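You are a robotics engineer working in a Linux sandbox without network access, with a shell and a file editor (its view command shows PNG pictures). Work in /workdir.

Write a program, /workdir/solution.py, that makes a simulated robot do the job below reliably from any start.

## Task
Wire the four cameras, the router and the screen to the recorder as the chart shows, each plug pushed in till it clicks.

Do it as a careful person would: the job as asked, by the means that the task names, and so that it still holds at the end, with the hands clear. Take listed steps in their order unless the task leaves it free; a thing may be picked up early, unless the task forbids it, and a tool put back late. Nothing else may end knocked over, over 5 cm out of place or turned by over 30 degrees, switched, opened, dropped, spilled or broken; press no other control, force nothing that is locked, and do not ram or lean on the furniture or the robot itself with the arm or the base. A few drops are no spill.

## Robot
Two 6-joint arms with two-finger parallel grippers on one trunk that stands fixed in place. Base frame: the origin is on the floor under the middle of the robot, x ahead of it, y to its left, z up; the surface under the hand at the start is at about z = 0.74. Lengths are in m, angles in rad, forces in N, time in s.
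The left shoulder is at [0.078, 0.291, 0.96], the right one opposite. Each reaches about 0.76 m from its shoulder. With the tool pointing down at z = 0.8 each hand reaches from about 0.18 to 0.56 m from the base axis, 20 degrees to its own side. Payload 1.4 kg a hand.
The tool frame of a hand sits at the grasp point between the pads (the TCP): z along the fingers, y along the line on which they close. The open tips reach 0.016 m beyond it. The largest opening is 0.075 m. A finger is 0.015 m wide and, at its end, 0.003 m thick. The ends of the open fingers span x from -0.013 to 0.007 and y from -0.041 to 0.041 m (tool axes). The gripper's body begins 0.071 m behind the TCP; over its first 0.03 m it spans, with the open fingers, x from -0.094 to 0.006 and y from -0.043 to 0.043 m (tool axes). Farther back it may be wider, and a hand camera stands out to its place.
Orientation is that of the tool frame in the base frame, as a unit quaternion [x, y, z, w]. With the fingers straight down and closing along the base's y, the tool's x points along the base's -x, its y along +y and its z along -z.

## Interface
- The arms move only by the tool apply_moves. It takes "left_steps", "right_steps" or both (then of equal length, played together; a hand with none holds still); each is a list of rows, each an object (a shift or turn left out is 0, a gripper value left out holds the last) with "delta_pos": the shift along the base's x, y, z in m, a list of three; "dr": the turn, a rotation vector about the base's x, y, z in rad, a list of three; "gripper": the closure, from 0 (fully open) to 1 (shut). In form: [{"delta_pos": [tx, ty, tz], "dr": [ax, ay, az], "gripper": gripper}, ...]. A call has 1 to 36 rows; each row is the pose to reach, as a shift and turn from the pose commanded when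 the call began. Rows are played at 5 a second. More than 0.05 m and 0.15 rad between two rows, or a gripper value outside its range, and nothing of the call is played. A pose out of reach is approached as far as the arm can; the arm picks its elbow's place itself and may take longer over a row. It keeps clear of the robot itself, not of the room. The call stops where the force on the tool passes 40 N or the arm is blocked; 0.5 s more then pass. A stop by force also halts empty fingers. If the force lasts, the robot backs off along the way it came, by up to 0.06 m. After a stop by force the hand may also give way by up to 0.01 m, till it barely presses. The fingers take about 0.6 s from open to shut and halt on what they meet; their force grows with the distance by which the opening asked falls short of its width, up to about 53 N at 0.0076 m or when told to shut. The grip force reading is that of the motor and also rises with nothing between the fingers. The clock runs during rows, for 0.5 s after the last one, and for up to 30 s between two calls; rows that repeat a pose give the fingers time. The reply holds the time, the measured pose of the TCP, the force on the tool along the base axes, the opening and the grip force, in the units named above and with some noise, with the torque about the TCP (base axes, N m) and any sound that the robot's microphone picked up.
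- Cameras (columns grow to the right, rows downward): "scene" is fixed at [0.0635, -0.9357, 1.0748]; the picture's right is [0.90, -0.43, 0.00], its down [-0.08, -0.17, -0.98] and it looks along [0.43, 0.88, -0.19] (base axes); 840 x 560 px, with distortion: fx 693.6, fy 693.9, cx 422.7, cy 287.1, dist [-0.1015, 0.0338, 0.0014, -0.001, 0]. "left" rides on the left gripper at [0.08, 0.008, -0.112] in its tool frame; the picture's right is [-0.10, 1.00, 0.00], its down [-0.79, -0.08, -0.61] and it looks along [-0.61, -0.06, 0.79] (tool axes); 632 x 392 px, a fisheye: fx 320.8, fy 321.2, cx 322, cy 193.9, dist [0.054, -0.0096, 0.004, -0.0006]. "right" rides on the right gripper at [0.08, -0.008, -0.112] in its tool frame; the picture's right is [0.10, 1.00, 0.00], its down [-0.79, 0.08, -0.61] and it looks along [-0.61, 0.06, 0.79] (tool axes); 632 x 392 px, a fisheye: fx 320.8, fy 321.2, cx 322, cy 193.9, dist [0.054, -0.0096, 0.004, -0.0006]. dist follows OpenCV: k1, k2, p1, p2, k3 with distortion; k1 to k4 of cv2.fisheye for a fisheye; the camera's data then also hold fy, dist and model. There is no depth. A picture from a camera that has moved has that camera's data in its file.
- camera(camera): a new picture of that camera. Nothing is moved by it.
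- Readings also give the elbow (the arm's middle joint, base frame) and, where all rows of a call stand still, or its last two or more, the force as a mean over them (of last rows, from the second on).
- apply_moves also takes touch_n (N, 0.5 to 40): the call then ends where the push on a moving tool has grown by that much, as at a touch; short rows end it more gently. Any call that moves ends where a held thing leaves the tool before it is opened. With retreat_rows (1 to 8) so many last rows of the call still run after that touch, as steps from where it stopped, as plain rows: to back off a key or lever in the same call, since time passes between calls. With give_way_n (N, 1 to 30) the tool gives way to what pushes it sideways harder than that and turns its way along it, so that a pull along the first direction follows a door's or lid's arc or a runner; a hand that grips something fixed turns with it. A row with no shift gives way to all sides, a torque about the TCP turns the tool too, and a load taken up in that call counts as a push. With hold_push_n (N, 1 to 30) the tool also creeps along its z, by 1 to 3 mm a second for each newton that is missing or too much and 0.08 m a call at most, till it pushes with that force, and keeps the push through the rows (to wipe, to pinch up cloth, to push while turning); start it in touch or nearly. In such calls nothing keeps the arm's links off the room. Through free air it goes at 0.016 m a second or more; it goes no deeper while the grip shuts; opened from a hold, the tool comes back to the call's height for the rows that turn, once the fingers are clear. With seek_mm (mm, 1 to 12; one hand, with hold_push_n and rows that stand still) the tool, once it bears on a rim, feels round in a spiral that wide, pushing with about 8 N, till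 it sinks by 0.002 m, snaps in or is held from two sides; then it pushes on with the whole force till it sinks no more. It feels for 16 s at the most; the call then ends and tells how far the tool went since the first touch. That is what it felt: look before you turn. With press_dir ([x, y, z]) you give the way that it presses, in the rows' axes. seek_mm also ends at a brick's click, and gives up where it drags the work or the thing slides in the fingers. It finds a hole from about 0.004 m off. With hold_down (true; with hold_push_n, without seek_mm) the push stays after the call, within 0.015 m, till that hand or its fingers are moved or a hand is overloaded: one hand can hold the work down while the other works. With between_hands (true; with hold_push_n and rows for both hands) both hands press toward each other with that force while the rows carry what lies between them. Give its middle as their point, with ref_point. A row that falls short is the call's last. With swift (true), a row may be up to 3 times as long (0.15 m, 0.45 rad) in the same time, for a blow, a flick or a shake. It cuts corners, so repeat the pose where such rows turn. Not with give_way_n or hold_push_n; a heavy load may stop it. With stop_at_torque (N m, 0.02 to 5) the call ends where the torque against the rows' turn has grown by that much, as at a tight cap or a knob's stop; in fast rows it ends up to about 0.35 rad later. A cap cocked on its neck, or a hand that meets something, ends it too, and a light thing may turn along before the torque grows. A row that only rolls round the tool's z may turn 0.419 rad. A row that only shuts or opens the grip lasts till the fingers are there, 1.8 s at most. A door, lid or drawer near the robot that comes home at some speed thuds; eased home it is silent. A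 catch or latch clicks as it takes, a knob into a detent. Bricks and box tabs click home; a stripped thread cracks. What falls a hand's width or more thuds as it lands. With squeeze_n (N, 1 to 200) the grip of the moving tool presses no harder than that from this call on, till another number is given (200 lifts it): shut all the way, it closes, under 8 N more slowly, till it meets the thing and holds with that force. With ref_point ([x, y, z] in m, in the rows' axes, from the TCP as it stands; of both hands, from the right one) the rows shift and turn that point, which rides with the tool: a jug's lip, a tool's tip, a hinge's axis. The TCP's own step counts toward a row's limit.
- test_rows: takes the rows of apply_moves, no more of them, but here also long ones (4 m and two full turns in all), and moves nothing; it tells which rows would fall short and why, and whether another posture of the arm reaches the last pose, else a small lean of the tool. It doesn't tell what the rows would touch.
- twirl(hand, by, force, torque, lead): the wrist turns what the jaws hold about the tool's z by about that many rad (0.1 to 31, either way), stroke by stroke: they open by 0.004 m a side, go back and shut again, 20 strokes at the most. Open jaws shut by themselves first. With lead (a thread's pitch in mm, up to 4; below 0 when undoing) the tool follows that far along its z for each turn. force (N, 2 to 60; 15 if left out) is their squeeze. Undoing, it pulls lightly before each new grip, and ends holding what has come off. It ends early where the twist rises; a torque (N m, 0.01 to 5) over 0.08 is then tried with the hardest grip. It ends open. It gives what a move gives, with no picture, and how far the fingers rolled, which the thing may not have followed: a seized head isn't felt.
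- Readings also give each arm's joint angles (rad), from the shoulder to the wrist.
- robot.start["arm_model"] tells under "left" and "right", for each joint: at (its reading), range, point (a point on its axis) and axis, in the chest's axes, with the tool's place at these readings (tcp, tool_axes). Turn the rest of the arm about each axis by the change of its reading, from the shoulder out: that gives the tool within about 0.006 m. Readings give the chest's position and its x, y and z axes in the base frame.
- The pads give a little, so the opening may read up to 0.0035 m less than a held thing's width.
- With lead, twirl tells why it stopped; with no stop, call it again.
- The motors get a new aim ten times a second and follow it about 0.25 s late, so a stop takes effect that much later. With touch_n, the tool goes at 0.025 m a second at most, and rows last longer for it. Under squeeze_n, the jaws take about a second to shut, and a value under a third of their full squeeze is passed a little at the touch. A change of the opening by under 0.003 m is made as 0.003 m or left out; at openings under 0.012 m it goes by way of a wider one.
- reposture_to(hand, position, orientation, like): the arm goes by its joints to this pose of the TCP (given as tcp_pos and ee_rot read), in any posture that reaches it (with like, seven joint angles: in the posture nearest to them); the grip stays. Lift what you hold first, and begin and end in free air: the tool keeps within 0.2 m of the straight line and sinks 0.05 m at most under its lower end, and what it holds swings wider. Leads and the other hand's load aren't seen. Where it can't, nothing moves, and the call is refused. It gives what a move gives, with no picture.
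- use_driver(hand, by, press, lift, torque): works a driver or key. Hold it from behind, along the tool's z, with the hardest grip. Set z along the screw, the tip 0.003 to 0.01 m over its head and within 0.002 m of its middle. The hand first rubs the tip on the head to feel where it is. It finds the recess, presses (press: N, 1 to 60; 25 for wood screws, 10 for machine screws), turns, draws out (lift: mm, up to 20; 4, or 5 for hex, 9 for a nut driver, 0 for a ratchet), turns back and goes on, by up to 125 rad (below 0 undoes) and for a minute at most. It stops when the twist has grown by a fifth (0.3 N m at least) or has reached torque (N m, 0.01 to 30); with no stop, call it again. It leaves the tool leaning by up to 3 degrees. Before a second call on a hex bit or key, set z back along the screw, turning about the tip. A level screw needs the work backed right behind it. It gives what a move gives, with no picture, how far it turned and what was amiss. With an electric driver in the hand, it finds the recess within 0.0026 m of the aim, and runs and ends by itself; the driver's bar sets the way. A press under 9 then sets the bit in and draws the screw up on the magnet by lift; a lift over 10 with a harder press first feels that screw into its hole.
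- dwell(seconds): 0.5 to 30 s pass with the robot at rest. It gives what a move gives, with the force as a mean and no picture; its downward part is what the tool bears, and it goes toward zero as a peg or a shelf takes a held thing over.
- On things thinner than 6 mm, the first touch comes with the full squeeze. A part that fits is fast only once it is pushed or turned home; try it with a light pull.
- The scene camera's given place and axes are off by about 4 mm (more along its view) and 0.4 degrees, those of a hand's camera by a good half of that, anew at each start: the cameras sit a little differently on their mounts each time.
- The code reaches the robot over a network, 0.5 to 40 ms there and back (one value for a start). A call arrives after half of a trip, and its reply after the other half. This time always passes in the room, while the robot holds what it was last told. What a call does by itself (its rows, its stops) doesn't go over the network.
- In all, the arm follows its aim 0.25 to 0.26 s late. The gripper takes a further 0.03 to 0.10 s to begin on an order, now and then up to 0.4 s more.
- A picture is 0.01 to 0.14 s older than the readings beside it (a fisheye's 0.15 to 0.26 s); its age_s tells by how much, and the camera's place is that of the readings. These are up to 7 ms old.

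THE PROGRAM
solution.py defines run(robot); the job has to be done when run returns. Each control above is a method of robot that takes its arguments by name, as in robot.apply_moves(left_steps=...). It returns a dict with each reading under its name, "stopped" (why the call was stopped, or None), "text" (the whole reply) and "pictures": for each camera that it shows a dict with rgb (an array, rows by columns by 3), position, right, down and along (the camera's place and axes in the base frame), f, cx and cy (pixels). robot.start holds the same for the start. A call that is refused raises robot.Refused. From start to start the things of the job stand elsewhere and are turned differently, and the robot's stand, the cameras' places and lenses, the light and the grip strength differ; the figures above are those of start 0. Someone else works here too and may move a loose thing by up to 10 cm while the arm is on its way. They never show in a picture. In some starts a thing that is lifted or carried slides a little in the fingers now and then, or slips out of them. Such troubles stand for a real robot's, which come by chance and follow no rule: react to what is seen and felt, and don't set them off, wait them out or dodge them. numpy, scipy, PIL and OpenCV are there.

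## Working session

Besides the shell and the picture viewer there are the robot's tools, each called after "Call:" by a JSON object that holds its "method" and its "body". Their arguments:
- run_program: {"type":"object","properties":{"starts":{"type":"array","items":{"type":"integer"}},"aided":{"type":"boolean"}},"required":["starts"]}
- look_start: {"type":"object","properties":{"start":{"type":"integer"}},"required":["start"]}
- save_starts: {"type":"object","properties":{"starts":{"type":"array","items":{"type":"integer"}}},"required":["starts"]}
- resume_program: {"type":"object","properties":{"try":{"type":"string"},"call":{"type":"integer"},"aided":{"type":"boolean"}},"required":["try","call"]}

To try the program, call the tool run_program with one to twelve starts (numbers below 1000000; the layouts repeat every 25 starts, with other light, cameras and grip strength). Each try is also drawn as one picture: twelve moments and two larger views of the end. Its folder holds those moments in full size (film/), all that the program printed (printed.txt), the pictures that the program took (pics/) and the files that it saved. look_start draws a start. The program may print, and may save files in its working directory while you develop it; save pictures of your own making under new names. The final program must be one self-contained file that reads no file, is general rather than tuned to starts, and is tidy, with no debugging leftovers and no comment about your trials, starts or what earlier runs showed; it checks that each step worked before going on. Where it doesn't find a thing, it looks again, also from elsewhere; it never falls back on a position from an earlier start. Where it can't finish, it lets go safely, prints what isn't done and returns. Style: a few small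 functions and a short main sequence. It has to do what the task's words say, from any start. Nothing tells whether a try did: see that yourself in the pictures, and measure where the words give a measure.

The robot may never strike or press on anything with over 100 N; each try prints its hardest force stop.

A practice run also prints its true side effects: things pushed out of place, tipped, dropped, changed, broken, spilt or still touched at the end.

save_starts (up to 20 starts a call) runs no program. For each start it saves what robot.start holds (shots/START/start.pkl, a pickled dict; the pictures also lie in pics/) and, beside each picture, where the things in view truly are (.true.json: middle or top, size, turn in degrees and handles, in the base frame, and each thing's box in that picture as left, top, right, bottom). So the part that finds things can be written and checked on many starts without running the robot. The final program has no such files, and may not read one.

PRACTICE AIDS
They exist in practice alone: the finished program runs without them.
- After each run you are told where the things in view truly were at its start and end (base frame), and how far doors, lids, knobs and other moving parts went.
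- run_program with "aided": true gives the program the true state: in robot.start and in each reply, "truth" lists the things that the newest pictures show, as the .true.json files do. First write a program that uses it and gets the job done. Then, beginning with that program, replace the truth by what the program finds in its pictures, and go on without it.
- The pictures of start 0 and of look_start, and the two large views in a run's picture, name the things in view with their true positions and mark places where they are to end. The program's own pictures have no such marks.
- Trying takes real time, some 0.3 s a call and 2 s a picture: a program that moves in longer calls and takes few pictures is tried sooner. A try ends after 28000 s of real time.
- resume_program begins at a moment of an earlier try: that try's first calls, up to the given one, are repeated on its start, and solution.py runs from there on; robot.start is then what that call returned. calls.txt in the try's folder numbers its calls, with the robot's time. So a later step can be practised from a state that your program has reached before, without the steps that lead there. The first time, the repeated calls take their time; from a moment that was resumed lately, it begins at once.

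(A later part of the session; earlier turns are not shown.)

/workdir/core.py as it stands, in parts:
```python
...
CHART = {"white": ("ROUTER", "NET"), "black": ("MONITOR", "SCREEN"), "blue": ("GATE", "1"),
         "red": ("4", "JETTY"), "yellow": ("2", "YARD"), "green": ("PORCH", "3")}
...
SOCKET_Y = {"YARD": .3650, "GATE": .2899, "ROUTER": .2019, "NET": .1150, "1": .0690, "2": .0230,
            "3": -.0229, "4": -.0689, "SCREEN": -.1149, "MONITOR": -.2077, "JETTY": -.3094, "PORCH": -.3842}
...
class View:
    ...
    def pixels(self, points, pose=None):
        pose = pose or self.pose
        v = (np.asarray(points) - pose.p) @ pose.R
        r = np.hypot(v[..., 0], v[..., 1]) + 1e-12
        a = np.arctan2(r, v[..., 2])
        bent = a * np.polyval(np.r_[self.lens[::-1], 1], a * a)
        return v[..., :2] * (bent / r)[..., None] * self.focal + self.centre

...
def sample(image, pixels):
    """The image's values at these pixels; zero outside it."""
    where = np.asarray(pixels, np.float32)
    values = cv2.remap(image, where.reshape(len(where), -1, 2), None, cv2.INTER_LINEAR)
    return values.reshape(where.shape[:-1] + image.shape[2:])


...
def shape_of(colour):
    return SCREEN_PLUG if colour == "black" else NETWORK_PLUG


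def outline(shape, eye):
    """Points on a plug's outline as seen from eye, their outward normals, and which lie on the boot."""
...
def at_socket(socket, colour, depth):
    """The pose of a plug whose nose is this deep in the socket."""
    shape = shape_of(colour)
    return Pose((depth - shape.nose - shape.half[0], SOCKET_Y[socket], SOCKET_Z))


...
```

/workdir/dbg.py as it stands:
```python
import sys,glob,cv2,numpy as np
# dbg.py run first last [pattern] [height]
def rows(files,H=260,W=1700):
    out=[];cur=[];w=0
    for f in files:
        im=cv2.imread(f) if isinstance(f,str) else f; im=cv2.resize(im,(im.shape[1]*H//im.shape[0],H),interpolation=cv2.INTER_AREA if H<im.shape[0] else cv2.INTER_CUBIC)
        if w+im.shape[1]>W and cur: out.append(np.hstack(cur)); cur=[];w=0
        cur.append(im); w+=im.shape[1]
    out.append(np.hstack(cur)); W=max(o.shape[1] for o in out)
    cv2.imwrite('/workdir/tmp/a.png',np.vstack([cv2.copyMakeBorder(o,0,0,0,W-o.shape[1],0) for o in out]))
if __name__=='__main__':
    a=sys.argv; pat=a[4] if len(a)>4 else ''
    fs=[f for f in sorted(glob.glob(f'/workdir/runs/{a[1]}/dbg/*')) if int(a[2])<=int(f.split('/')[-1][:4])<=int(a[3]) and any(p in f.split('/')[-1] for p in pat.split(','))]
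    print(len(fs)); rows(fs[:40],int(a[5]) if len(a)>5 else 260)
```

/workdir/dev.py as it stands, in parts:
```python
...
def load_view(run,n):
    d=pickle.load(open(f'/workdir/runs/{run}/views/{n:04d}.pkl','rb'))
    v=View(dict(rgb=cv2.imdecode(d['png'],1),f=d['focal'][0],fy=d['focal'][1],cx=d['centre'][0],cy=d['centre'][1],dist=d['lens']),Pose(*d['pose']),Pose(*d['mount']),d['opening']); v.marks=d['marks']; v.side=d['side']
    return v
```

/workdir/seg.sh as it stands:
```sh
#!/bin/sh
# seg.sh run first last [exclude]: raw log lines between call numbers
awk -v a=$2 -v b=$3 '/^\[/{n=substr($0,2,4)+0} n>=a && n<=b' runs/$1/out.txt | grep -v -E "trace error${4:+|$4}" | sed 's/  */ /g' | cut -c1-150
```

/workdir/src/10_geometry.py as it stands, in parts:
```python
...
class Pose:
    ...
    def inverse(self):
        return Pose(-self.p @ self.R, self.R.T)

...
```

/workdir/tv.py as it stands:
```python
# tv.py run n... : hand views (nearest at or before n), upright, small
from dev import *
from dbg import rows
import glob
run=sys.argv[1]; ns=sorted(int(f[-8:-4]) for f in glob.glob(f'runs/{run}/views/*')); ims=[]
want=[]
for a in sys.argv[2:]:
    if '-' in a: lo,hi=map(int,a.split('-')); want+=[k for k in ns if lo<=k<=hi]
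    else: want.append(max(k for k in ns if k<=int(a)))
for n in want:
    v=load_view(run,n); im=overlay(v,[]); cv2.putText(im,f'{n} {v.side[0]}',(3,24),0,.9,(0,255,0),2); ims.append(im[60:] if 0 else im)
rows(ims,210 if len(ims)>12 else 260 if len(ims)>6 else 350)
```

```bash
cd /workdir && grep -H "stopped" runs/016_start*/out.txt | sed 's/runs.016_start//; s/.out.txt//; s/  */ /g' | cut -c1-150; ./seg.sh 016_start12 245 345 'slip|spot' | cut -c1-110
```

```text
0: [#396 t=627.1] {'stopped': 'stopped in row 7 (left hand): the held thing left the tool; the commanded pose is now the measured one'}
1: [#429 t=704.9] {'stopped': 'stopped in row 5 (left hand): the force on the tool passed its limit at 40 N (the readings are from after the stop); th
10: [#100 t=171.4] {'stopped': 'stopped in row 2 (right hand): the force on the tool passed its limit at 40 N (the readings are from after the stop); 
10: [#101 t=172.6] {'stopped': 'stopped in row 4 (right hand): the force on the tool passed its limit at 40 N (the readings are from after the stop); 
12: [#417 t=654.5] {'stopped': 'stopped in row 6 (left hand): the held thing left the tool; the commanded pose is now the measured one'}
2: [#124 t=214.7] {'stopped': 'stopped in row 1 (right hand): the force on the tool passed its limit at 40 N (the readings are from after the stop); t
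2: [#417 t=663.1] {'stopped': 'stopped in row 6 (left hand): the held thing left the tool; the commanded pose is now the measured one'}
2: [#478 t=770.6] {'stopped': 'stopped in row 2 (left hand): the force on the tool passed its limit at 40 N (the readings are from after the stop); th
3: [#636 t=1011.1] {'stopped': 'stopped in row 12 (left hand): the force on the tool passed its limit at 41 N (the readings are from after the stop); 
5: [#93 t=182.7] {'stopped': 'stopped in row 6 (right hand): the force on the tool passed its limit at 40 N (the readings are from after the stop); th
5: [#94 t=183.9] {'stopped': 'stopped in row 4 (right hand): the force on the tool passed its limit at 40 N (the readings are from after the stop); th
5: [#95 t=185.1] {'stopped': 'stopped in row 4 (right hand): the force on the tool passed its limit at 40 N (the readings are from after the stop); th
5: [#96 t=186.2] {'stopped': 'stopped in row 4 (right hand): the force on the tool passed its limit at 40 N (the readings are from after the stop); th
5: [#97 t=187.7] {'stopped': 'stopped in row 5 (right hand): the force on the tool passed its limit at 40 N (the readings are from after the stop); th
5: [#466 t=742.9] {'stopped': 'stopped in row 4 (right hand): the held thing left the tool; the commanded pose is now the measured one'}
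8: [#171 t=277.7] {'stopped': 'stopped in row 6 (right hand): the force on the tool passed its limit at 41 N (the readings are from after the stop); t
8: [#172 t=278.8] {'stopped': 'stopped in row 3 (right hand): the force on the tool passed its limit at 40 N (the readings are from after the stop); t
[ 246 396.4] shut 0.015 52.9 pad [-0.9 -0. 0.8] tilt 0.76 tipz 37.3
[ 250 400.7] measure 0.56 [ 0.3 -0. 1. ] [ 0.2 0.4 -0.8] pad [-1.1 0. -0.1] tilt 0.77
[ 254 409.1] felt -0.3
[ 261 420.5] enter True (0, 0.001) [ 3.6 -0.9 0.3] [-7.5, 3.4, 1.7]
[ 263 422.0] push 6 nose [ 5.5 -69.6 44.3] ang [-0.6 0.1 0.2] [-8.4, 1.7, -0.6]
[ 265 423.6] push 10 nose [ 7.8 -69.6 44.7] ang [ 0. -0.2 -0.1] [-16.9, 9.5, 1.9]
[ 267 425.1] push 13 nose [ 11. -68.9 45.4] ang [-0.2 -0.4 0.1] [-15.5, 3.0, -0.5]
[ 269 426.6] push 16 nose [ 12. -69.7 44.5] ang [ 0.1 -0.2 -0.2] [-24.8, 10.6, 2.1]
[ 271 429.4] push 16 nose [ 13.1 -69.2 45.1] ang [ 0.2 -0.2 -0.5] [-23.9, 7.4, 0.9]
[ 273 432.2] push 19 nose [ 12.6 -69.5 44.8] ang [ 0.4 -0.1 -0.7] [-29.4, 7.2, 1.2]
[ 275 434.9] push 22 nose [ 13.5 -68.4 44.9] ang [ 0.8 -0.5 -0.3] [-26.9, 5.4, 4.7]
[ 277 437.7] push 24 nose [ 11.7 -70.5 45.2] ang [ 0.7 -0.3 -0.9] [-32.2, 8.1, 1.8]
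[ 278 439.2] push 0 nose [ 14.8 -68.5 44.9] ang [0. 0.2 0.1] [0.6, -0.4, -0.1]
[ 278 439.2] press False [14.8 0.4 -0.1]
[ 279 441.0] push 0 nose [ 12.5 -69.6 44.8] ang [-2.2 -2.9 0.4] [16.6, -9.1, -6.6]
[ 280 442.8] push -4 nose [ 11.1 -68.7 43.3] ang [-2.3 -3. 0.4] [18.6, -7.2, -7.9]
[ 281 444.5] push -8 nose [ 10.9 -68.8 43.8] ang [-2.4 -2.9 0.5] [22.8, -7.2, -7.8]
[ 282 446.2] push -12 nose [ 10.3 -68.4 43.8] ang [-2.6 -2.9 0.6] [24.4, -8.2, -8.7]
[ 283 448.0] push -16 nose [ 9.2 -68.4 43.7] ang [-2.6 -2.8 0.8] [29.2, -6.0, -8.1]
[ 284 449.8] push 0 nose [ 7.7 -70.6 45.5] ang [-0.3 -0.8 -0.4] [5.8, -7.1, -2.5]
red lead to 4: the plug sticks in the socket
[ 290 460.0] shut 0.0151 52.5 pad [-0. -0. -0.] tilt 0.76 tipz 38.3
[ 292 461.7] push 6 nose [ 7.2 -68.2 44.6] ang [ 0.7 0. -0.2] [-6.4, -0.3, 0.1]
[ 294 463.2] push 10 nose [ 7.7 -68.2 44.8] ang [ 0.5 0.1 -0.2] [-12.8, 3.6, -0.6]
[ 296 464.7] push 13 nose [ 11.4 -69. 44.7] ang [ 0.1 -0.2 0.2] [-17.4, 5.7, 2.5]
[ 298 466.3] push 16 nose [ 11.3 -68.5 45. ] ang [ 0.5 -0.1 0.1] [-22.5, 5.2, 3.9]
[ 300 469.0] push 16 nose [ 11.6 -68.6 44.9] ang [ 0.5 -0. 0.1] [-23.0, 7.3, 2.4]
[ 302 471.8] push 19 nose [ 11.3 -67.6 44.4] ang [ 0.5 -0.6 0.2] [-24.1, 5.1, 2.8]
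[ 304 474.5] push 22 nose [ 11.4 -68.7 45.6] ang [ 0.3 -0.7 0.2] [-24.6, 1.6, 0.0]
[ 306 477.3] push 24 nose [ 10.9 -69.2 44.5] ang [ 0.3 -0.3 0.1] [-32.3, 8.5, 2.2]
[ 307 478.9] push 0 nose [ 14.4 -67.2 44.9] ang [-0.2 0.4 0.3] [2.1, -2.8, -1.3]
[ 307 478.9] press False [14.4 1.7 -0.1]
[ 308 480.9] push 0 nose [ 12. -68.1 44.7] ang [-2. -3. 0.9] [18.6, -12.1, -8.3]
[ 309 482.6] push -4 nose [ 10.6 -67.1 42.9] ang [-1.9 -2.7 0.8] [16.1, -3.5, -6.7]
[ 310 484.4] push -8 nose [ 9.8 -67.3 43.3] ang [-2.1 -2.7 0.7] [22.3, -5.5, -1.2]
[ 311 486.1] push -12 nose [ 8.9 -67.3 42.9] ang [-2.3 -2.6 0.9] [20.5, -2.8, -0.3]
[ 312 487.9] push -16 nose [ 3.8 -67.4 43.9] ang [-2. -2. 1.] [14.5, -3.7, 1.1]
 [#313 t=489.6] {'heard': 'pop'}
[ 313 489.6] push 0 nose [ -7.8 -69.4 45.4] ang [ 0.2 0.8 -0.7] [-2.5, 2.4, -0.4]
[ 313 489.6] drawn None [-7.8 -0.5 0.4]
[ 317 494.5] measure 0.61 [ 0.1 0.2 -0.6] [ 0.2 0.5 -0.5] pad [-0.1 -0.2 0.7] tilt 0.77
[ 321 500.6] felt 1.2
[ 330 514.7] enter True (0, 0.001) [ 3.1 -2.3 0.7] [-4.8, -0.3, 1.1]
[ 332 516.2] push 6 nose [ 6.7 -69.9 45.4] ang [-0.2 0. 0. ] [-4.5, -0.9, 1.4]
[ 334 517.9] push 10 nose [ 7.4 -69.2 44.6] ang [ 0.4 0.1 -0.2] [-14.2, 4.0, -0.3]
[ 336 519.5] push 13 nose [ 10.4 -69.1 45.1] ang [-0.2 -0.2 0.3] [-12.9, -0.1, -1.5]
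 [#338 t=521.1] {'heard': 'snap'}
[ 338 521.1] push 16 nose [ 12.8 -68.9 44.6] ang [ 0.2 -0.2 -0.2] [-22.6, 6.3, 1.7]
[ 339 522.7] push 0 nose [ 15.4 -66.6 44. ] ang [0. 0.4 0.2] [-5.2, 4.1, 0.8]
[ 339 522.7] press True [15.4 2.3 -1. ]
[ 342 525.8] PLUGGED 4
[ 342 525.8] ===== 7 ('red', 'JETTY') {} resume at 341
```

```bash
cd /workdir && grep -H "heard" runs/016_start*/out.txt | grep -v "'snap'" | sed 's/runs.016_start//; s/.out.txt//; s/  */ /g' | cut -c1-100; ./seg.sh 016_start10 97 103 'slip|spot' | cut -c1-100; echo; ./seg.sh 016_start2 119 130 'slip|spot' | cut -c1-120; echo; ./seg.sh 016_start2 436 480 'slip|spot' | cut -c1-120; echo; ./seg.sh 016_start3 630 640 'slip|spot' | cut -c1-120; echo; ./seg.sh 016_start5 89 99 'slip|spot|stopped' | cut -c1-120
```

```text
1: [#354 t=575.8] {'heard': 'thud'}
1: [#372 t=603.5] {'heard': 'thud'}
1: [#460 t=753.9] {'heard': 'thud'}
10: [#102 t=175.0] {'heard': 'pop'}
12: [#313 t=489.6] {'heard': 'pop'}
3: [#636 t=1011.1] {'stopped': 'stopped in row 12 (left hand): the force on the tool passed its limi
5: [#125 t=224.1] {'heard': 'pop'}
8: [#173 t=280.7] {'heard': 'pop'}
[ 97 167.0] push 0 nose [ 12.2 -115.1 43.8] ang [ 0.2 0.5 -0.2] [-0.5, 1.6, -2.1]
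[ 97 167.0] press False [12.2 -0.2 -1.2]
[ 98 168.7] push 0 nose [ 9.6 -112.8 42.6] ang [ 1.2 -3.1 -0. ] [23.5, 6.0, -19.1]
[ 99 170.5] push -4 nose [ 7.3 -112.8 41.3] ang [ 1.2 -2.8 0. ] [25.5, 3.7, -20.0]
 [#100 t=171.4] {'stopped': 'stopped in row 2 (right hand): the force on the tool passed its limit a
[ 100 171.4] push -8 nose [ 6.7 -111.7 43. ] ang [ 1.2 -3.6 0.3] [-0.7, 0.1, 0.7]
 [#101 t=172.6] {'stopped': 'stopped in row 4 (right hand): the force on the tool passed its limit a
[ 101 172.6] push -12 nose [ 6. -112.6 43. ] ang [ 1.3 -3.4 -0.2] [0.5, 0.1, 1.9]
 [#102 t=175.0] {'heard': 'pop'}
[ 102 175.0] push -16 nose [ -88.9 -122.7 2.7] ang [-4.2 14.6 3.4] [3.9, 0.4, 3.7]
[ 103 176.1] push 0 nose [ -88.4 -122.3 3.3] ang [ 0.2 -0.4 -0. ] [1.0, -1.3, 4.2]
[ 103 176.1] drawn None [-88.4 -7.4 -41.7]

[ 119 206.3] grasp r at [-110. -11.] 64 q0.92 D 0 t0.76 l0 w0 o38 leeway 0.56 room 0.067
[ 121 210.2] refined [-109.8 -10. 4.1] ypr[64.4 -0.1 -0.8] 0.76 marks 7
[ 123 214.0] off [ 2. -36. 23. 9. 1. 4.] [-10.0, -8.4, 16.0] tcp [-115.7 -18.6 18.1]
 [#124 t=214.7] {'stopped': 'stopped in row 1 (right hand): the force on the tool passed its limit at 40 N (the readings
[ 125 216.5] shut 0.0199 0.8 pad [-2. -0. 5.4] tilt 0.76 tipz 38.5
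[ 129 225.1] laid [-90.4 -12.8 46.5] ypr[68.9 -0.8 -0.8]

[ 436 700.3] off [-13. 6. 22. 106. 64. -30.] [-3.6, 10.1, 1.9] tcp [-52.8 -20.8 45.3]
[ 439 703.4] felt -2.0
[ 440 706.3] off [-16. 17. 3. 141. 79. -21.] [-5.4, 13.6, 0.8] tcp [-41.6 -24.5 44.7]
[ 442 709.0] off [-13. 12. 4. 143. 74. -8.] [-5.3, 15.0, 1.1] tcp [-43.4 -26.6 46.6]
[ 444 711.6] off [-12. 13. -5. 154. 69. -7.] [-4.1, 17.2, 1.4] tcp [-44. -27.7 47.6]
[ 446 714.3] off [ -9. 7. 0. 145. 59. -13.] [-4.5, 16.3, 2.5] tcp [-45.6 -30.7 49. ]
[ 448 717.5] enter False (0, 0.001) [-0.1 38.5 -7.2] [-4.2, 15.7, 2.8]
[ 449 719.2] push 0 nose [-20.2 -32.1 34.3] ang [9. 2. 1.4] [5.5, 5.9, 1.2]
[ 450 720.5] push 0 nose [-24.8 -30.5 38.9] ang [ 0.4 0.7 -0. ] [4.7, 4.0, -1.6]
[ 450 720.5] drawn None [-24.8 38.4 -6.1]
[ 451 722.7] off [-18. 27. -31. 3. 193. 76.] [13.4, 5.9, -5.1] tcp [-132. -21.6 85.4]
[ 453 725.0] off [-45. 76. -72. 38. 129. 33.] [14.0, 6.3, -7.2] tcp [-128.4 -21. 91. ]
[ 454 725.0] measure 0.61 [ 0.4 -0.2 1.1] [ 0. -0.3 -0.3] pad [1.1 0.1 1.4] tilt 0.75
[ 455 727.9] off [ 17. -10. 15. 100. -30. -53.] [-2.6, 16.1, 0.6] tcp [-68.6 -48.4 48.3]
[ 458 731.0] felt 9.4
[ 459 733.9] off [ 5. -0. 32. 57. 17. -24.] [-3.8, 17.6, -0.1] tcp [-59.5 -49.8 50. ]
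[ 461 736.6] off [ 1. 15. 18. 47. 9. -12.] [-4.6, 18.4, -0.1] tcp [-56.5 -51.4 45.8]
[ 463 739.3] off [-2. 20. 1. 58. 20. -6.] [-4.8, 19.9, 0.4] tcp [-52.7 -51.6 48.4]
[ 465 742.0] off [-6. 25. -2. 55. 21. -3.] [-5.8, 21.8, 0.6] tcp [-50.4 -51. 46.9]
[ 467 745.1] enter False (0, 0.0025) [ 1.9 17.4 -11.6] [-9.8, 25.5, 0.0]
[ 468 746.9] push 0 nose [ -7.9 -54.9 33.1] ang [3.8 0.7 0.8] [3.0, 9.4, -1.1]
[ 469 748.0] push 0 nose [ -9.3 -54.4 34.2] ang [ 0.2 0.2 -0.1] [-1.2, 17.3, -0.5]
[ 469 748.0] drawn None [ -9.3 14.5 -10.8]
[ 470 750.5] off [-48. 61. -53. -55. 288. 149.] [15.5, 10.1, -9.5] tcp [-97.7 -45.8 80.9]
[ 472 753.5] off [ -86. 124. -123. 43. 168. 108.] [16.8, 9.6, -13.5] tcp [-102.1 -39.7 83.2]
[ 473 753.5] measure 0.53 [0.2 0.3 1.5] [-0.1 -2.2 -0.2] pad [-8.2 -0. 3.7] tilt 0.72
[ 473 753.5] FAILED 4
[ 474 759.9] off [ 68. 165. -609. 590. -236. 183.] [-1.9, 8.3, -3.1] tcp [-82. -25.7 101. ]
[ 475 766.0] off [ 77. 125. -587. 578. -271. 162.] [4.2, -0.9, -2.1] tcp [-87.6 -26.2 88. ]
[ 477 769.7] off [ -19. 526. -944. 779. -18. 145.] [-4.8, 25.1, -9.2] tcp [-63.8 -52.8 119. ]
[ 477 769.7] laid [-67.5 -66.6 104.2] ypr[-71.2 19.1 -38.7]
 [#478 t=770.6] {'stopped': 'stopped in row 2 (left hand): the force on the tool passed its limit at 40 N (the readings 
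[ 478 770.6] off [ -239. 830. -1192. 440. -880. -1017.] [5.3, -3.7, -0.9] tcp [-67.1 -45.2 116.1]
[ 478 770.6] travel failed left [-170. 60. 140.] ypr[180. 17.2 180. ]

[ 631 1001.8] shut 0.0148 56.0 pad [4.6 0. 8.8] tilt 0.76 tipz 40.5
[ 635 1006.6] measure 0.53 [ 0.5 -0.5 0.6] [ 0.1 1.8 -0.5] pad [3.8 0.5 8.3] tilt 0.79
[ 635 1006.6] FAILED 1
 [#636 t=1011.1] {'stopped': 'stopped in row 12 (left hand): the force on the tool passed its limit at 41 N (the reading
[ 636 1011.1] off [ 69. -206. 29. -107. -85. 64.] [1.3, -2.5, -0.7] tcp [-168.6 130.5 137.4]
[ 636 1011.1] travel failed left [-157.6 190.5 39.3] ypr[ 146.3 45.3 -179.8]
blue lead to 1: the plug could not be laid where it should
[ 637 1013.6] off [ 4. -6. 6. 54. 20. -1.] [-1.0, 2.3, 2.8] tcp [-174.2 138.8 31.4]
[ 639 1016.7] travel failed left [-170. 60. 140.] ypr[180. 17.2 180. ]

[ 89 176.4] push 22 nose [ 12.6 -68.9 45.2] ang [-0.8 -0.4 0.7] [-26.6, -1.0, -2.1]
[ 91 179.2] push 24 nose [ 12.6 -68.2 45.2] ang [-0.9 -0.4 0.7] [-30.2, -1.6, 2.1]
[ 92 180.7] push 0 nose [ 16.4 -68.4 44.3] ang [ 0.1 0.2 -0.1] [1.7, 2.5, -0.5]
[ 92 180.7] press False [16.4 0.5 -0.7]
[ 93 182.7] push 0 nose [ 12.9 -66.8 44.5] ang [ 1.2 -4.3 0.7] [-1.1, -0.3, -0.1]
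[ 94 183.9] push -4 nose [ 12.4 -66.4 44.4] ang [ 1.3 -4.2 0.6] [-1.0, -0.4, 0.9]
[ 95 185.1] push -8 nose [ 11.9 -66.2 44.7] ang [ 1.5 -4.1 0.4] [0.5, -0.3, 0.7]
[ 96 186.2] push -12 nose [ 11. -66.1 44.4] ang [ 1.5 -4.1 0.3] [-0.9, -0.5, 2.8]
[ 97 187.7] push -16 nose [ 10.1 -66. 44.3] ang [ 1.4 -4.2 0. ] [-1.2, -0.4, 2.6]
[ 98 188.9] push 0 nose [ 10.2 -66.1 44.6] ang [-0. 0. -0.] [0.9, 0.6, -0.8]
red lead to 4: the plug sticks in the socket
```

```bash
cd /workdir && python3 tv.py 016_start2 425 427 433 435 437 452 454 473 476 && cp tmp/a.png tmp/b.png && python3 tv.py 016_start3 623 627 633 635 641 && python3 -c "
import cv2,numpy as np
a,b=cv2.imread('tmp/b.png'),cv2.imread('tmp/a.png'); b=cv2.resize(b,None,fx=.74,fy=.74,interpolation=cv2.INTER_AREA); W=a.shape[1]
cv2.imwrite('tmp/a.png',np.vstack([a,cv2.copyMakeBorder(b,0,0,0,W-b.shape[1],0)]))"; ./seg.sh 016_start2 420 436 'slip|spot' | cut -c1-120; grep '#636' runs/016_start3/out.txt
```

```text
[ 421 672.5] laid [-80.8 74.2 44.7] ypr[-69. -0.5 0.6]
[ 423 676.2] grasp l at [-122. 70.] -83 q0.86 D 4 t0.76 l0 w0 o28 leeway 0.67 room 0.041
[ 425 680.7] grasp l at [-122. 70.] -83 q0.75 D 0 t0.76 l0 w0 o34 leeway 0.66 room 0.042
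[ 427 684.3] refined [-122.3 69.3 5.4] ypr[-82.9 -4.4 0.1] 0.73 marks 6
[ 431 691.2] shut 0.0151 55.4 pad [-0.3 -0. 2.6] tilt 0.76 tipz 42.7
[ 435 695.9] measure 0.61 [ 0.3 -0.2 2.3] [-0.1 -5.1 -0.4] pad [-0.6 0.2 0.4] tilt 0.67
[ 436 700.3] off [-13. 6. 22. 106. 64. -30.] [-3.6, 10.1, 1.9] tcp [-52.8 -20.8 45.3]
   [#636 t=1011.1] {'stopped': 'stopped in row 12 (left hand): the force on the tool passed its limit at 41 N (the readings are from after the stop); the commanded pose is now the measured one', 'heard': 'thud'}
```

View /workdir/tmp/a.png

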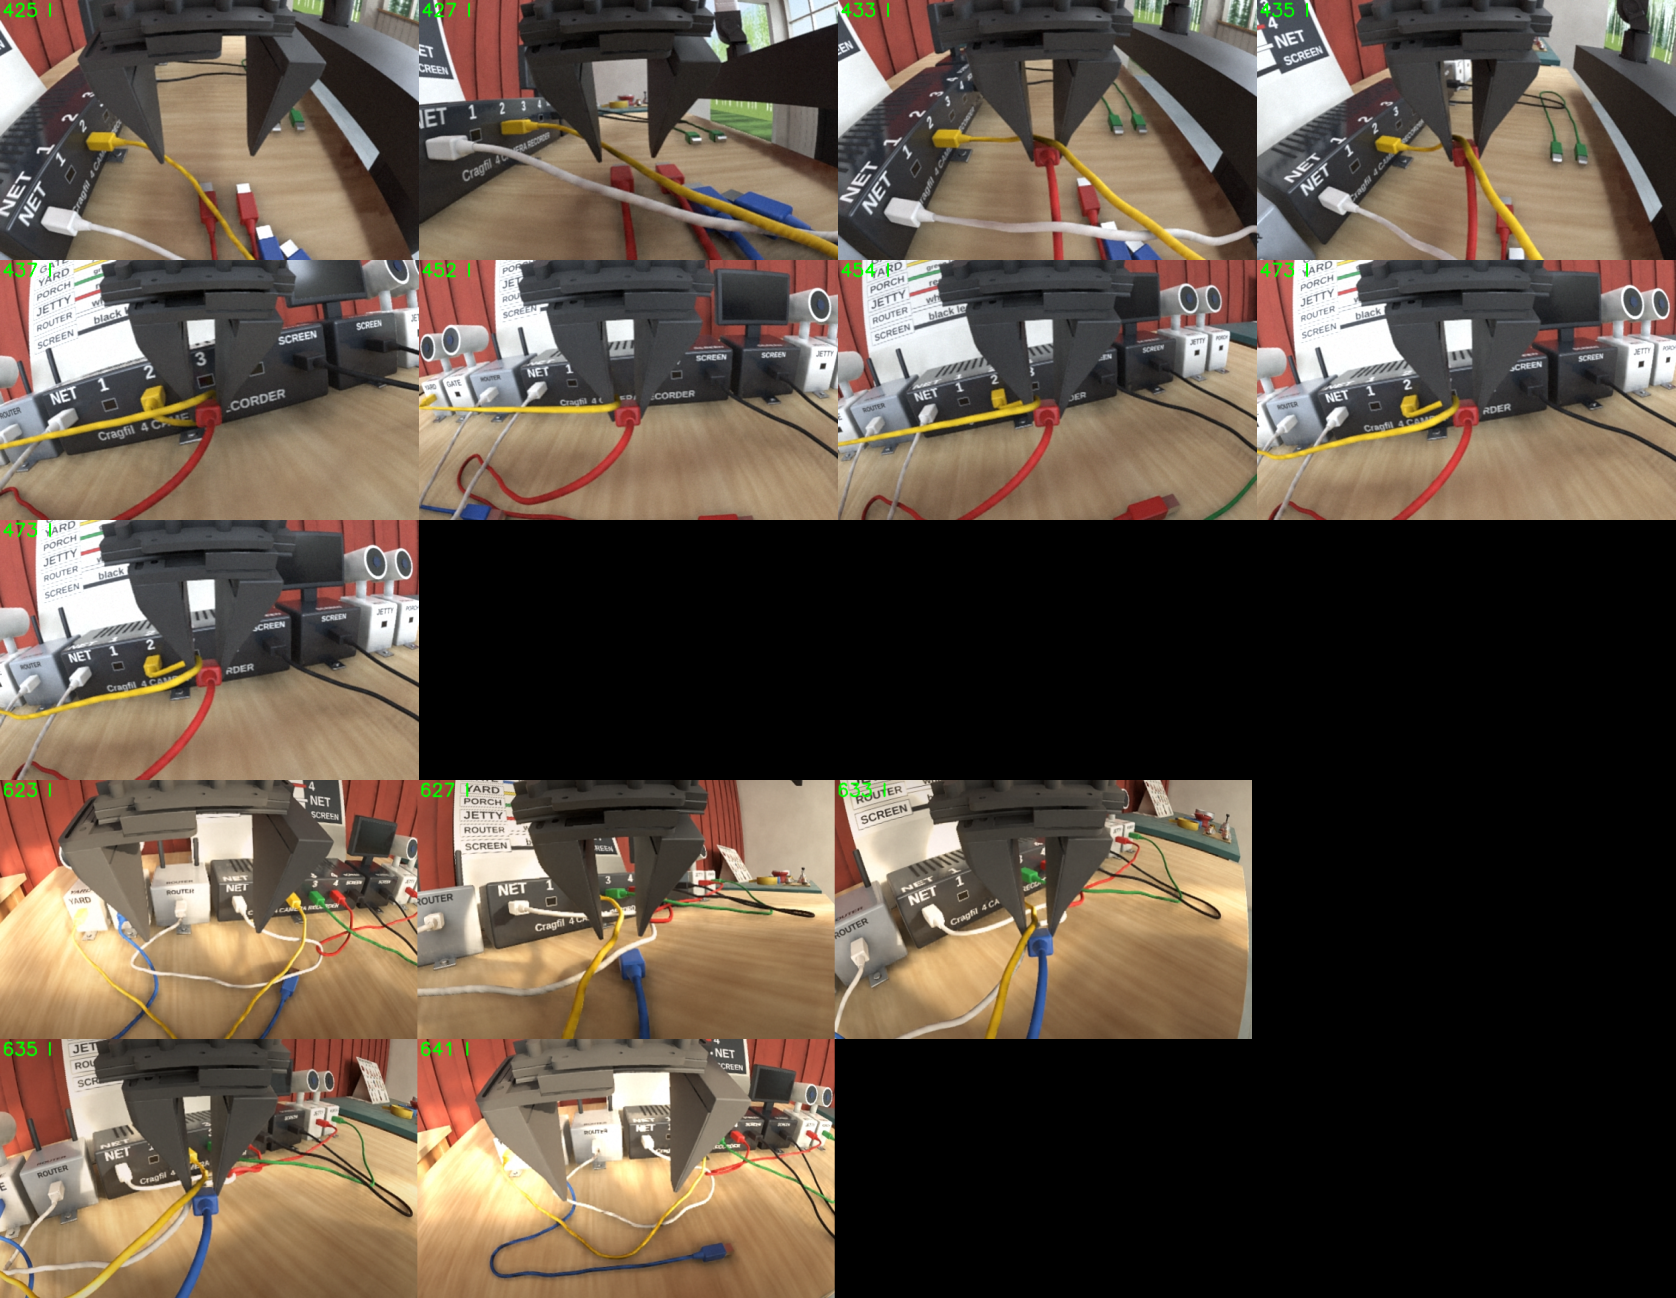

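```bash
cd /workdir && ./seg.sh 016_start24 100 192 'spot|grasp|refined' | cut -c1-100 | sed 's/marks//'; echo; ./seg.sh 016_start2 139 228 'spot|grasp|refined|push 0' | cut -c1-100 | sed 's/marks//'
```

```text
[ 104 183.1] shut 0.0191 53.0 pad [-0. 0. 0.5] tilt 0.76 tipz 40.8
[ 108 187.7] measure 0.61 [0.4 1.8 1.2] [0. 1.3 0.6] pad [-0.3 -1.7 -0.5] tilt 0.78
[ 112 195.7] felt -2.7
[ 114 198.4] slip [-0.1 -1.2 -0.6]  11 nose [ -3.2 -209.1 47. ]
[ 115 200.3] push 0 nose [ -12.7 -208.6 48.3] ang [ 0.2 -0.3 -0.1] [3.8, 0.4, -3.4]
[ 116 201.5] push 0 nose [ -13. -208.6 47.8] ang [-0. 0.1 0. ] [2.2, 1.0, 0.0]
[ 116 201.5] drawn None [-13. -0.9 2.8]
[ 120 206.3] measure 0.50 [0.4 1.8 1.1] [-0.1 1.2 0.3] pad [ 2.2 -1.7 -0.2] tilt 0.78
[ 124 212.8] felt 0.0
[ 126 215.4] slip [-0.1 -1.2 -0.6]  14 nose [ -4.9 -208.6 46.3]
[ 127 217.4] push 0 nose [ -13.9 -208.7 48. ] ang [-0.5 -0. -0.1] [2.2, -1.3, -2.3]
[ 128 218.5] push 0 nose [ -15.8 -208.7 46.7] ang [-0. 0.2 -0. ] [2.5, -1.6, -1.5]
[ 128 218.5] drawn None [-15.8 -1. 1.7]
[ 132 223.2] measure 0.50 [0.4 1.8 1.1] [-0. 1.3 0.2] pad [ 2.1 -1.9 -0.1] tilt 0.78
[ 136 229.5] felt 0.0
[ 138 232.2] slip [-0.1 -1.2 -0.6]  14 nose [ -4.9 -208.3 42.9]
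[ 139 234.1] push 0 nose [ -13.8 -208.4 47.4] ang [ 0.1 -0. -0.5] [3.2, -1.4, -2.8]
[ 140 235.2] push 0 nose [ -14. -208.2 47.1] ang [-0. 0. 0.] [1.3, -0.7, -1.5]
[ 140 235.2] drawn None [-14. -0.5 2.1]
[ 140 235.2] FAILED MONITOR
[ 144 245.6] laid [-80.4 -10.5 47.8] ypr[52.2 -0.7 -0.4]
[ 154 263.9] shut 0.0191 53.2 pad [1.6 0. 1. ] tilt 0.76 tipz 43.8
[ 158 268.5] measure 0.52 [1. 1.3 2.1] [-0.2 8.3 0.1] pad [ 0.8 -1.3 -0.9] tilt 0.90
[ 158 268.5] FAILED MONITOR
[ 162 278.1] laid [-75.5 -11.2 48.9] ypr[51.4 -1. -1. ]
[ 171 294.9] shut 0.0191 53.0 pad [0.4 0. 0.2] tilt 0.76 tipz 44.1
[ 175 299.6] measure 0.52 [0.7 1.5 1. ] [-0.2 7.8 0.6] pad [-0.2 -1.5 -0.8] tilt 0.90
[ 179 306.3] felt -3.0
[ 181 308.9] slip [-0. 0.8 -0. ]  11 nose [ -3. -207.7 45.8]
[ 182 312.1] enter False (0, 0.001) [-0.3 0.2 -7.6] [-7.4, -0.1, 2.0]
[ 183 313.8] push 0 nose [ -12.1 -207.9 47.2] ang [-0. -0.1 0. ] [3.1, 0.4, -2.8]
[ 184 314.9] push 0 nose [ -12.6 -207.9 46.9] ang [-0. 0.1 -0. ] [2.4, 0.7, -2.9]
[ 184 314.9] drawn None [-12.6 -0.2 1.9]
[ 188 320.2] measure 0.33 [0.5 2.6 0.4] [-0.1 6.4 0.1] pad [ 3.1 -2.4 -0.6] tilt 0.87
[ 188 320.2] FAILED MONITOR
[ 192 329.9] laid [-77.5 -9.4 51.3] ypr[51.8 -1.4 -0.6]

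[ 139 243.5] shut 0.0195 54.6 pad [ 1.9 -0. 5.2] tilt 0.76 tipz 43.4
[ 143 248.1] measure 0.67 [0.8 1. 2.3] [0.3 1.2 0.1] pad [ 1. -0.9 2.8] tilt 0.78
[ 147 255.6] felt -3.1
[ 149 258.3] slip [-0.2 0.8 -0.6]  14 nose [ -3.3 -208.5 44.3]
[ 151 261.0] slip [-0.2 -1.2 -0.6]  14 nose [ -4.4 -207.3 46.3]
[ 153 264.0] drawn None [-15. -0.7 1.8]
[ 157 268.7] measure 0.56 [0.8 1.3 1.9] [-0.2 0.4 -0. ] pad [ 4.3 -1.1 2.3] tilt 0.77
[ 161 275.0] felt 0.1
[ 163 277.7] slip [ 0.1 -0.4 0.3]  14 nose [ -3.3 -210.2 47.5]
[ 165 280.4] slip [-0. -0.4 -0. ]  15 nose [ -3.8 -207. 46.5]
[ 167 283.0] slip [ 0.1 -0.4 0.3]  15 nose [ -4.4 -208. 48.9]
[ 169 285.8] slip [ 0.1 -0.4 0.3]  15 nose [ -4.3 -207.9 45.8]
[ 170 288.9] enter False (0, 0.0025) [ 0.3 -1. -1.1] [-10.2, 0.2, 4.7]
[ 172 291.8] drawn None [-14.4 0.6 2.3]
[ 176 296.6] measure 0.56 [0.7 2. 1.7] [ 0. 0. -0.2] pad [ 4.1 -1.9 2.2] tilt 0.76
[ 180 303.1] felt 0.1
[ 182 305.7] slip [ 0.2 -1.2 0.6]  14 nose [ -1.2 -206.5 46. ]
[ 184 308.8] drawn None [-15.6 -1. 2.3]
[ 184 308.8] FAILED MONITOR
[ 188 320.2] laid [-90.1 -7.8 46.3] ypr[68.9 -0.3 -0.1]
[ 198 339.0] shut 0.0189 54.9 pad [1.8 0. 5.4] tilt 0.76 tipz 42.3
[ 202 343.6] measure 0.67 [-0.9 0.9 0.4] [ 0.1 -11.7 -0.2] pad [ 3.6 -0.8 4.3] tilt 0.56
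[ 206 350.0] felt -1.4
[ 208 352.7] slip [4.4 0.4 7.5]  15 nose [ -3.4 -207.8 44.9]
[ 210 355.8] drawn None [-14.9 -1.9 1.9]
[ 214 360.0] measure 0.66 [-0.8 0.8 0.4] [ 0.1 -13. -0.2] pad [ 5. -0.7 3.3] tilt 0.53
[ 218 365.9] felt -0.1
[ 220 368.6] slip [4.7 0.4 7.3]  15 nose [ -3.2 -206.7 47.6]
[ 222 371.6] drawn None [-12.9 0.6 3.1]
[ 226 375.9] measure 0.71 [-0.8 0.8 0.3] [ 0.1 -13.5 -0.3] pad [ 5.1 -0.7 3.2] tilt 0.52
```

```bash
cd /workdir && cp -r src src_016 && cat > t24.py <<'EOF'
from dev import *
import glob,re
def standing_out(views, colour, socket):
    shape = shape_of(colour)
    gaps, scores = np.arange(-.002, .009, .0004), []
    for gap in gaps:
        plug, steps = at_socket(socket, colour, shape.nose - gap), []
        for view in views:
            points, normals, _ = outline(shape, plug.inverse()(view.pose.p))
            inner, outer = (view.pixels(plug(points + k * normals)) for k in (-.0008, .0008))
            step = np.linalg.norm(sample(view.smooth, inner) - sample(view.smooth, outer), axis=1)
            steps.append(np.sqrt(step).mean() * sample(view.clear, view.pixels(at_socket(socket, colour, .008)(points))).min())
        scores.append(np.sum(steps))
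    return gaps[np.argmax(scores)], np.max(scores)/(np.median(scores)+1e-9)
for s in sys.argv[2:]:
    run=f'{sys.argv[1]}_start{s}'; n=[int(l[1:5]) for l in open(f'runs/{run}/out.txt') if '] empty' in l][-1]
    ns=[k for k in sorted(int(f[-8:-4]) for f in glob.glob(f'runs/{run}/views/*')) if k<=n][-6:]
    vs=[load_view(run,k) for k in ns]; o=[]
    for so in SOCKET_Y:
        col=[c for c in CHART if so in CHART[c]][0]; P=at_socket(so,col,shape_of(col).nose)
        use=[v for v in vs if len(v.marks)>3 and abs(v.pose.p[1]-P.p[1])<.2]
        g,f=standing_out(use,col,so)
        o.append('%4.1f/%2d'%(1000*g,10*f))
    print('%2s'%s,*o)
EOF
echo "   YARD    GATE    ROUTER  NET     1       2       3       4       SCREEN  MONITR  JETTY   PORCH"; python3 t24.py 016 0 1 2 3 4 5 8 10 12 16 20 24; grep -h '   off' runs/016_start*/out.txt | sed 's/  */ /g; s/\. / /g' | awk '{m=0; s=$0; sub(/.*off \[/,"",s); sub(/\].*/,"",s); n=split(s,a," "); for(i=1;i<=n;i++){v=a[i]<0?-a[i]:a[i]+0; if(v>m)m=v}; z=$NF; sub(/\]/,"",z); if(z=="") z=$(NF-1); print (z+0>35?"high":"low"), int(m/10)*10}' | sort -k1,1 -k2n | uniq -c | tr -s ' ' | tr '\n' ';'
```

```text
   YARD    GATE    ROUTER  NET     1       2       3       4       SCREEN  MONITR  JETTY   PORCH
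 0 -0.4/11 -0.4/11  0.0/11  0.0/11  0.0/11  0.0/11 -0.4/11  0.0/10  0.0/11  0.0/11  0.0/11 -0.4/11
 1  0.4/13  1.2/11  0.8/11  0.8/11  0.0/10  0.4/10  0.0/11  0.4/10  0.0/11 -0.4/11  0.0/11 -0.4/12
 2 -0.4/11  2.0/11  0.0/11  0.0/11  3.6/10  1.6/10  0.0/11 -0.4/11  0.0/10 -1.2/10  2.0/10 -2.0/ 0
 3  0.0/11  0.8/11  1.6/11  0.4/11  0.8/10 -0.8/12 -0.4/11 -0.4/11 -0.4/11 -1.6/11 -0.8/11 -0.4/12
 4 -0.4/11  2.0/11 -0.4/12  0.0/11  3.6/10 -1.2/11  0.0/11  0.0/10  0.4/11 -0.4/11  0.4/11 -2.0/ 0
 5  0.0/11  0.0/11  0.8/11  0.0/11  0.4/10 -0.4/12  0.0/11  0.0/10 -0.4/11 -1.2/11 -0.4/11 -2.0/ 0
 8 -0.8/11 -0.4/11  0.0/11  2.0/11  0.0/10  0.0/10 -0.4/11 -0.4/11  1.2/10 -0.4/10 -0.4/11 -0.4/12
10 -0.8/11  0.8/11  0.4/11  0.4/11  0.0/10 -0.4/11 -0.8/10  0.0/10 -0.4/10  0.4/10  0.0/11  0.4/11
12 -0.4/11  0.0/11  0.4/11  0.0/11 -1.6/10 -0.8/11  0.4/10 -0.4/10  0.4/11 -0.8/11 -0.4/11 -0.4/11
16  0.8/12 -0.4/11 -0.4/12  0.4/11 -1.2/10  0.0/11  1.2/10  0.0/11  1.6/10 -0.8/10  0.0/11 -2.0/ 0
20 -0.8/11  0.8/11  0.0/11  0.4/11 -0.8/10 -0.8/11  0.0/11  0.0/10  0.8/10 -2.0/10 -0.8/11 -0.8/12
24  0.4/11  1.2/11  0.0/11  0.4/11  3.2/10 -0.4/11 -1.6/11  0.0/10  0.4/10 -0.8/11  0.8/10 -0.4/11
 25 high 30; 7 high 40; 9 high 50; 3 high 60; 1 high 70; 3 high 80; 2 high 100; 3 high 110; 2 high 120; 1 high 130; 4 high 140; 1 high 150; 2 high 160; 2 high 170; 2 high 180; 1 high 190; 1 high 200; 1 high 210; 1 high 230; 1 high 250; 1 high 280; 1 high 320; 1 high 330; 1 high 440; 1 high 530; 1 high 580; 3 high 600; 2 high 620; 1 high 630; 1 high 640; 1 high 650; 1 high 660; 1 high 940; 1 high 1190; 1 high 1360; 1 high 1390; 1 high 1420; 1 high 1670; 1 high 1700; 1 high 1750; 27 low 30; 11 low 40; 9 low 50; 2 low 60; 1 low 100; 1 low 110; 1 low 120; 1 low 140;
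```

```bash
cd /workdir && python3 - <<'EOF'
import re,glob
for f in sorted(glob.glob('runs/016_start*/out.txt')):
    for l in open(f):
        if '   off' in l:
            v=[float(x) for x in re.findall(r'-?\d+\.?\d*',l)]
            if max(map(abs,v[2:8]))>=50 and not (f.endswith('t2/out.txt') and 435<v[0]<480): print(f[14:-8],int(v[0]),[int(x) for x in v[2:8]],[int(x) for x in v[8:11]],[int(x) for x in v[11:]])
EOF
```

```text
0 258 [9, 22, -73, 38, 2, 1] [4, -5, 0] [-171, -65, 147]
0 396 [-15, -235, 79, 119, -8, -9] [0, 0, 0] [-176, 53, 96]
0 444 [0, -16, 6, -50, -12, 9] [-2, -2, 10] [-262, -44, 22]
1 276 [-10, -51, -3, 48, -28, 14] [-5, -4, 19] [-157, -162, 29]
1 277 [-13, -58, -3, 51, -45, 18] [-4, -6, 22] [-156, -161, 29]
1 352 [67, -422, 2, 442, 30, 56] [-3, 0, 0] [-194, 83, 140]
1 370 [76, -524, -8, 539, 52, 48] [-1, 0, 3] [-194, 145, 140]
1 427 [84, 2, -14, -13, -250, 46] [-3, -14, 0] [-58, 279, 60]
1 434 [14, 41, -23, -149, 34, -5] [0, -3, -1] [-127, 266, 84]
1 436 [10, 50, -43, -139, -44, 15] [7, -9, -5] [-134, 253, 104]
1 438 [57, -323, 79, 335, 133, 74] [1, 0, 1] [-186, 177, 103]
1 458 [106, -556, -60, 658, 62, 96] [0, -1, 2] [-189, 205, 140]
10 507 [-3, -31, -6, -7, -54, 8] [-2, 1, 9] [-164, 167, 29]
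10 508 [0, -28, -10, -29, -66, 9] [0, -1, 9] [-164, 166, 28]
10 629 [-16, -42, -5, 55, -19, 10] [1, -5, 16] [-267, -73, 23]
12 365 [81, -112, -8, 181, 14, 101] [1, 0, 1] [-186, -84, 79]
12 366 [0, -71, -46, 116, 0, -1] [1, 0, 1] [-186, -84, 79]
12 473 [-5, -62, -23, 111, -2, 0] [0, 0, 1] [-265, 167, 33]
12 474 [-10, -84, -8, 121, -2, -5] [0, 0, 1] [-265, 167, 33]
12 490 [-11, -70, -25, 111, 1, 1] [0, 1, 1] [-263, 166, 35]
12 491 [-21, -86, -21, 127, 3, -10] [1, 1, 1] [-263, 166, 35]
12 730 [-14, -44, -3, 188, 32, -1] [-5, 6, 16] [-192, 134, 49]
12 731 [-5, -12, 11, 140, 26, 1] [-3, 5, 12] [-193, 131, 21]
16 645 [-11, -11, 27, 171, 102, -27] [-7, -8, 3] [-72, 15, 38]
16 651 [-33, 19, -14, -113, 171, 1] [12, -6, -5] [-124, -11, 88]
16 653 [-37, 36, -24, -78, 211, -8] [18, -9, -8] [-129, -21, 103]
16 655 [43, -69, 56, 119, -70, 36] [-2, 0, 0] [-159, -81, 35]
16 656 [31, -62, 46, 102, -43, 9] [-3, 0, 3] [-149, -91, 21]
16 658 [22, -62, 35, 84, -28, 0] [0, 0, -2] [-174, -88, 57]
2 339 [-1, -24, -7, -42, -57, 17] [-2, 0, 9] [-136, -123, 28]
2 608 [-347, -519, 217, 203, 345, 1422] [-2, 0, -1] [-232, -180, 137]
2 609 [4, -448, -1, 421, 869, 1705] [-2, -2, -1] [-232, -180, 137]
2 618 [-320, -510, 212, 192, 330, 1392] [-1, -1, -1] [-232, -174, 137]
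2 619 [30, -439, -6, 411, 854, 1674] [-1, -2, -1] [-232, -174, 137]
2 646 [666, -206, 109, 118, 186, 644] [0, 1, 0] [-228, -183, 143]
20 293 [0, -33, -31, 58, 9, -15] [0, 1, 11] [-152, 74, 28]
24 567 [-5, -13, -3, 19, -63, 0] [0, -1, 11] [-195, -129, 19]
24 611 [629, 256, -196, -58, 152, 614] [4, 1, 1] [-211, -228, 170]
24 642 [629, 257, -195, -60, 150, 617] [2, 0, 2] [-211, -228, 169]
24 675 [606, 253, -195, -55, 143, 586] [2, 2, 0] [-212, -232, 170]
24 710 [630, 253, -196, -58, 153, 618] [2, 2, 0] [-211, -229, 170]
24 743 [603, 254, -193, -53, 143, 590] [5, 2, 2] [-213, -233, 169]
24 774 [640, 258, -194, -60, 153, 627] [2, 2, 0] [-211, -226, 169]
3 7 [3, 22, -51, 15, 4, -3] [-2, 5, -1] [-198, 45, 132]
3 578 [-21, 16, -4, -62, 40, -20] [9, -3, -4] [-108, 186, 96]
3 580 [17, -50, 55, -14, -62, 21] [-4, 0, 1] [-66, 268, 60]
3 595 [-20, 14, 6, 22, 59, -32] [-1, 1, 0] [-168, 311, 79]
3 624 [3, 22, -52, 28, 6, 5] [-2, 4, 0] [-141, 74, 92]
3 636 [69, -206, 29, -107, -85, 64] [1, -2, 0] [-168, 130, 137]
3 637 [4, -6, 6, 54, 20, -1] [-1, 2, 2] [-174, 138, 31]
3 675 [-6, 14, -84, 39, 0, -3] [-3, 4, 0] [-14, 68, 104]
3 975 [1, -37, 65, -42, 1, 0] [-3, 7, -1] [-130, 60, 132]
4 661 [81, -189, 11, 321, -25, 162] [0, 4, 1] [-189, 191, 107]
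5 262 [2, 26, -52, 21, -3, 2] [1, -1, 2] [-79, 47, 89]
5 466 [-104, 30, -19, 75, -162, -133] [0, -1, 1] [-236, -140, 85]
5 478 [-4, -49, -9, 53, -12, 11] [-2, -4, 16] [-239, -134, 29]
8 31 [-1, 15, -51, 24, -2, -10] [-5, 6, -1] [-76, 34, 91]
8 370 [-7, -26, 55, -18, -2, -4] [-5, 6, 1] [-82, 56, 48]
8 373 [2, -30, 80, -36, 0, 0] [0, 1, -2] [-89, 60, 62]
8 630 [214, -261, 9, 172, 331, 1365] [-3, -2, 0] [-289, -66, 133]
8 631 [645, -213, -170, 303, 865, 1756] [-1, 0, 0] [-289, -66, 133]
```

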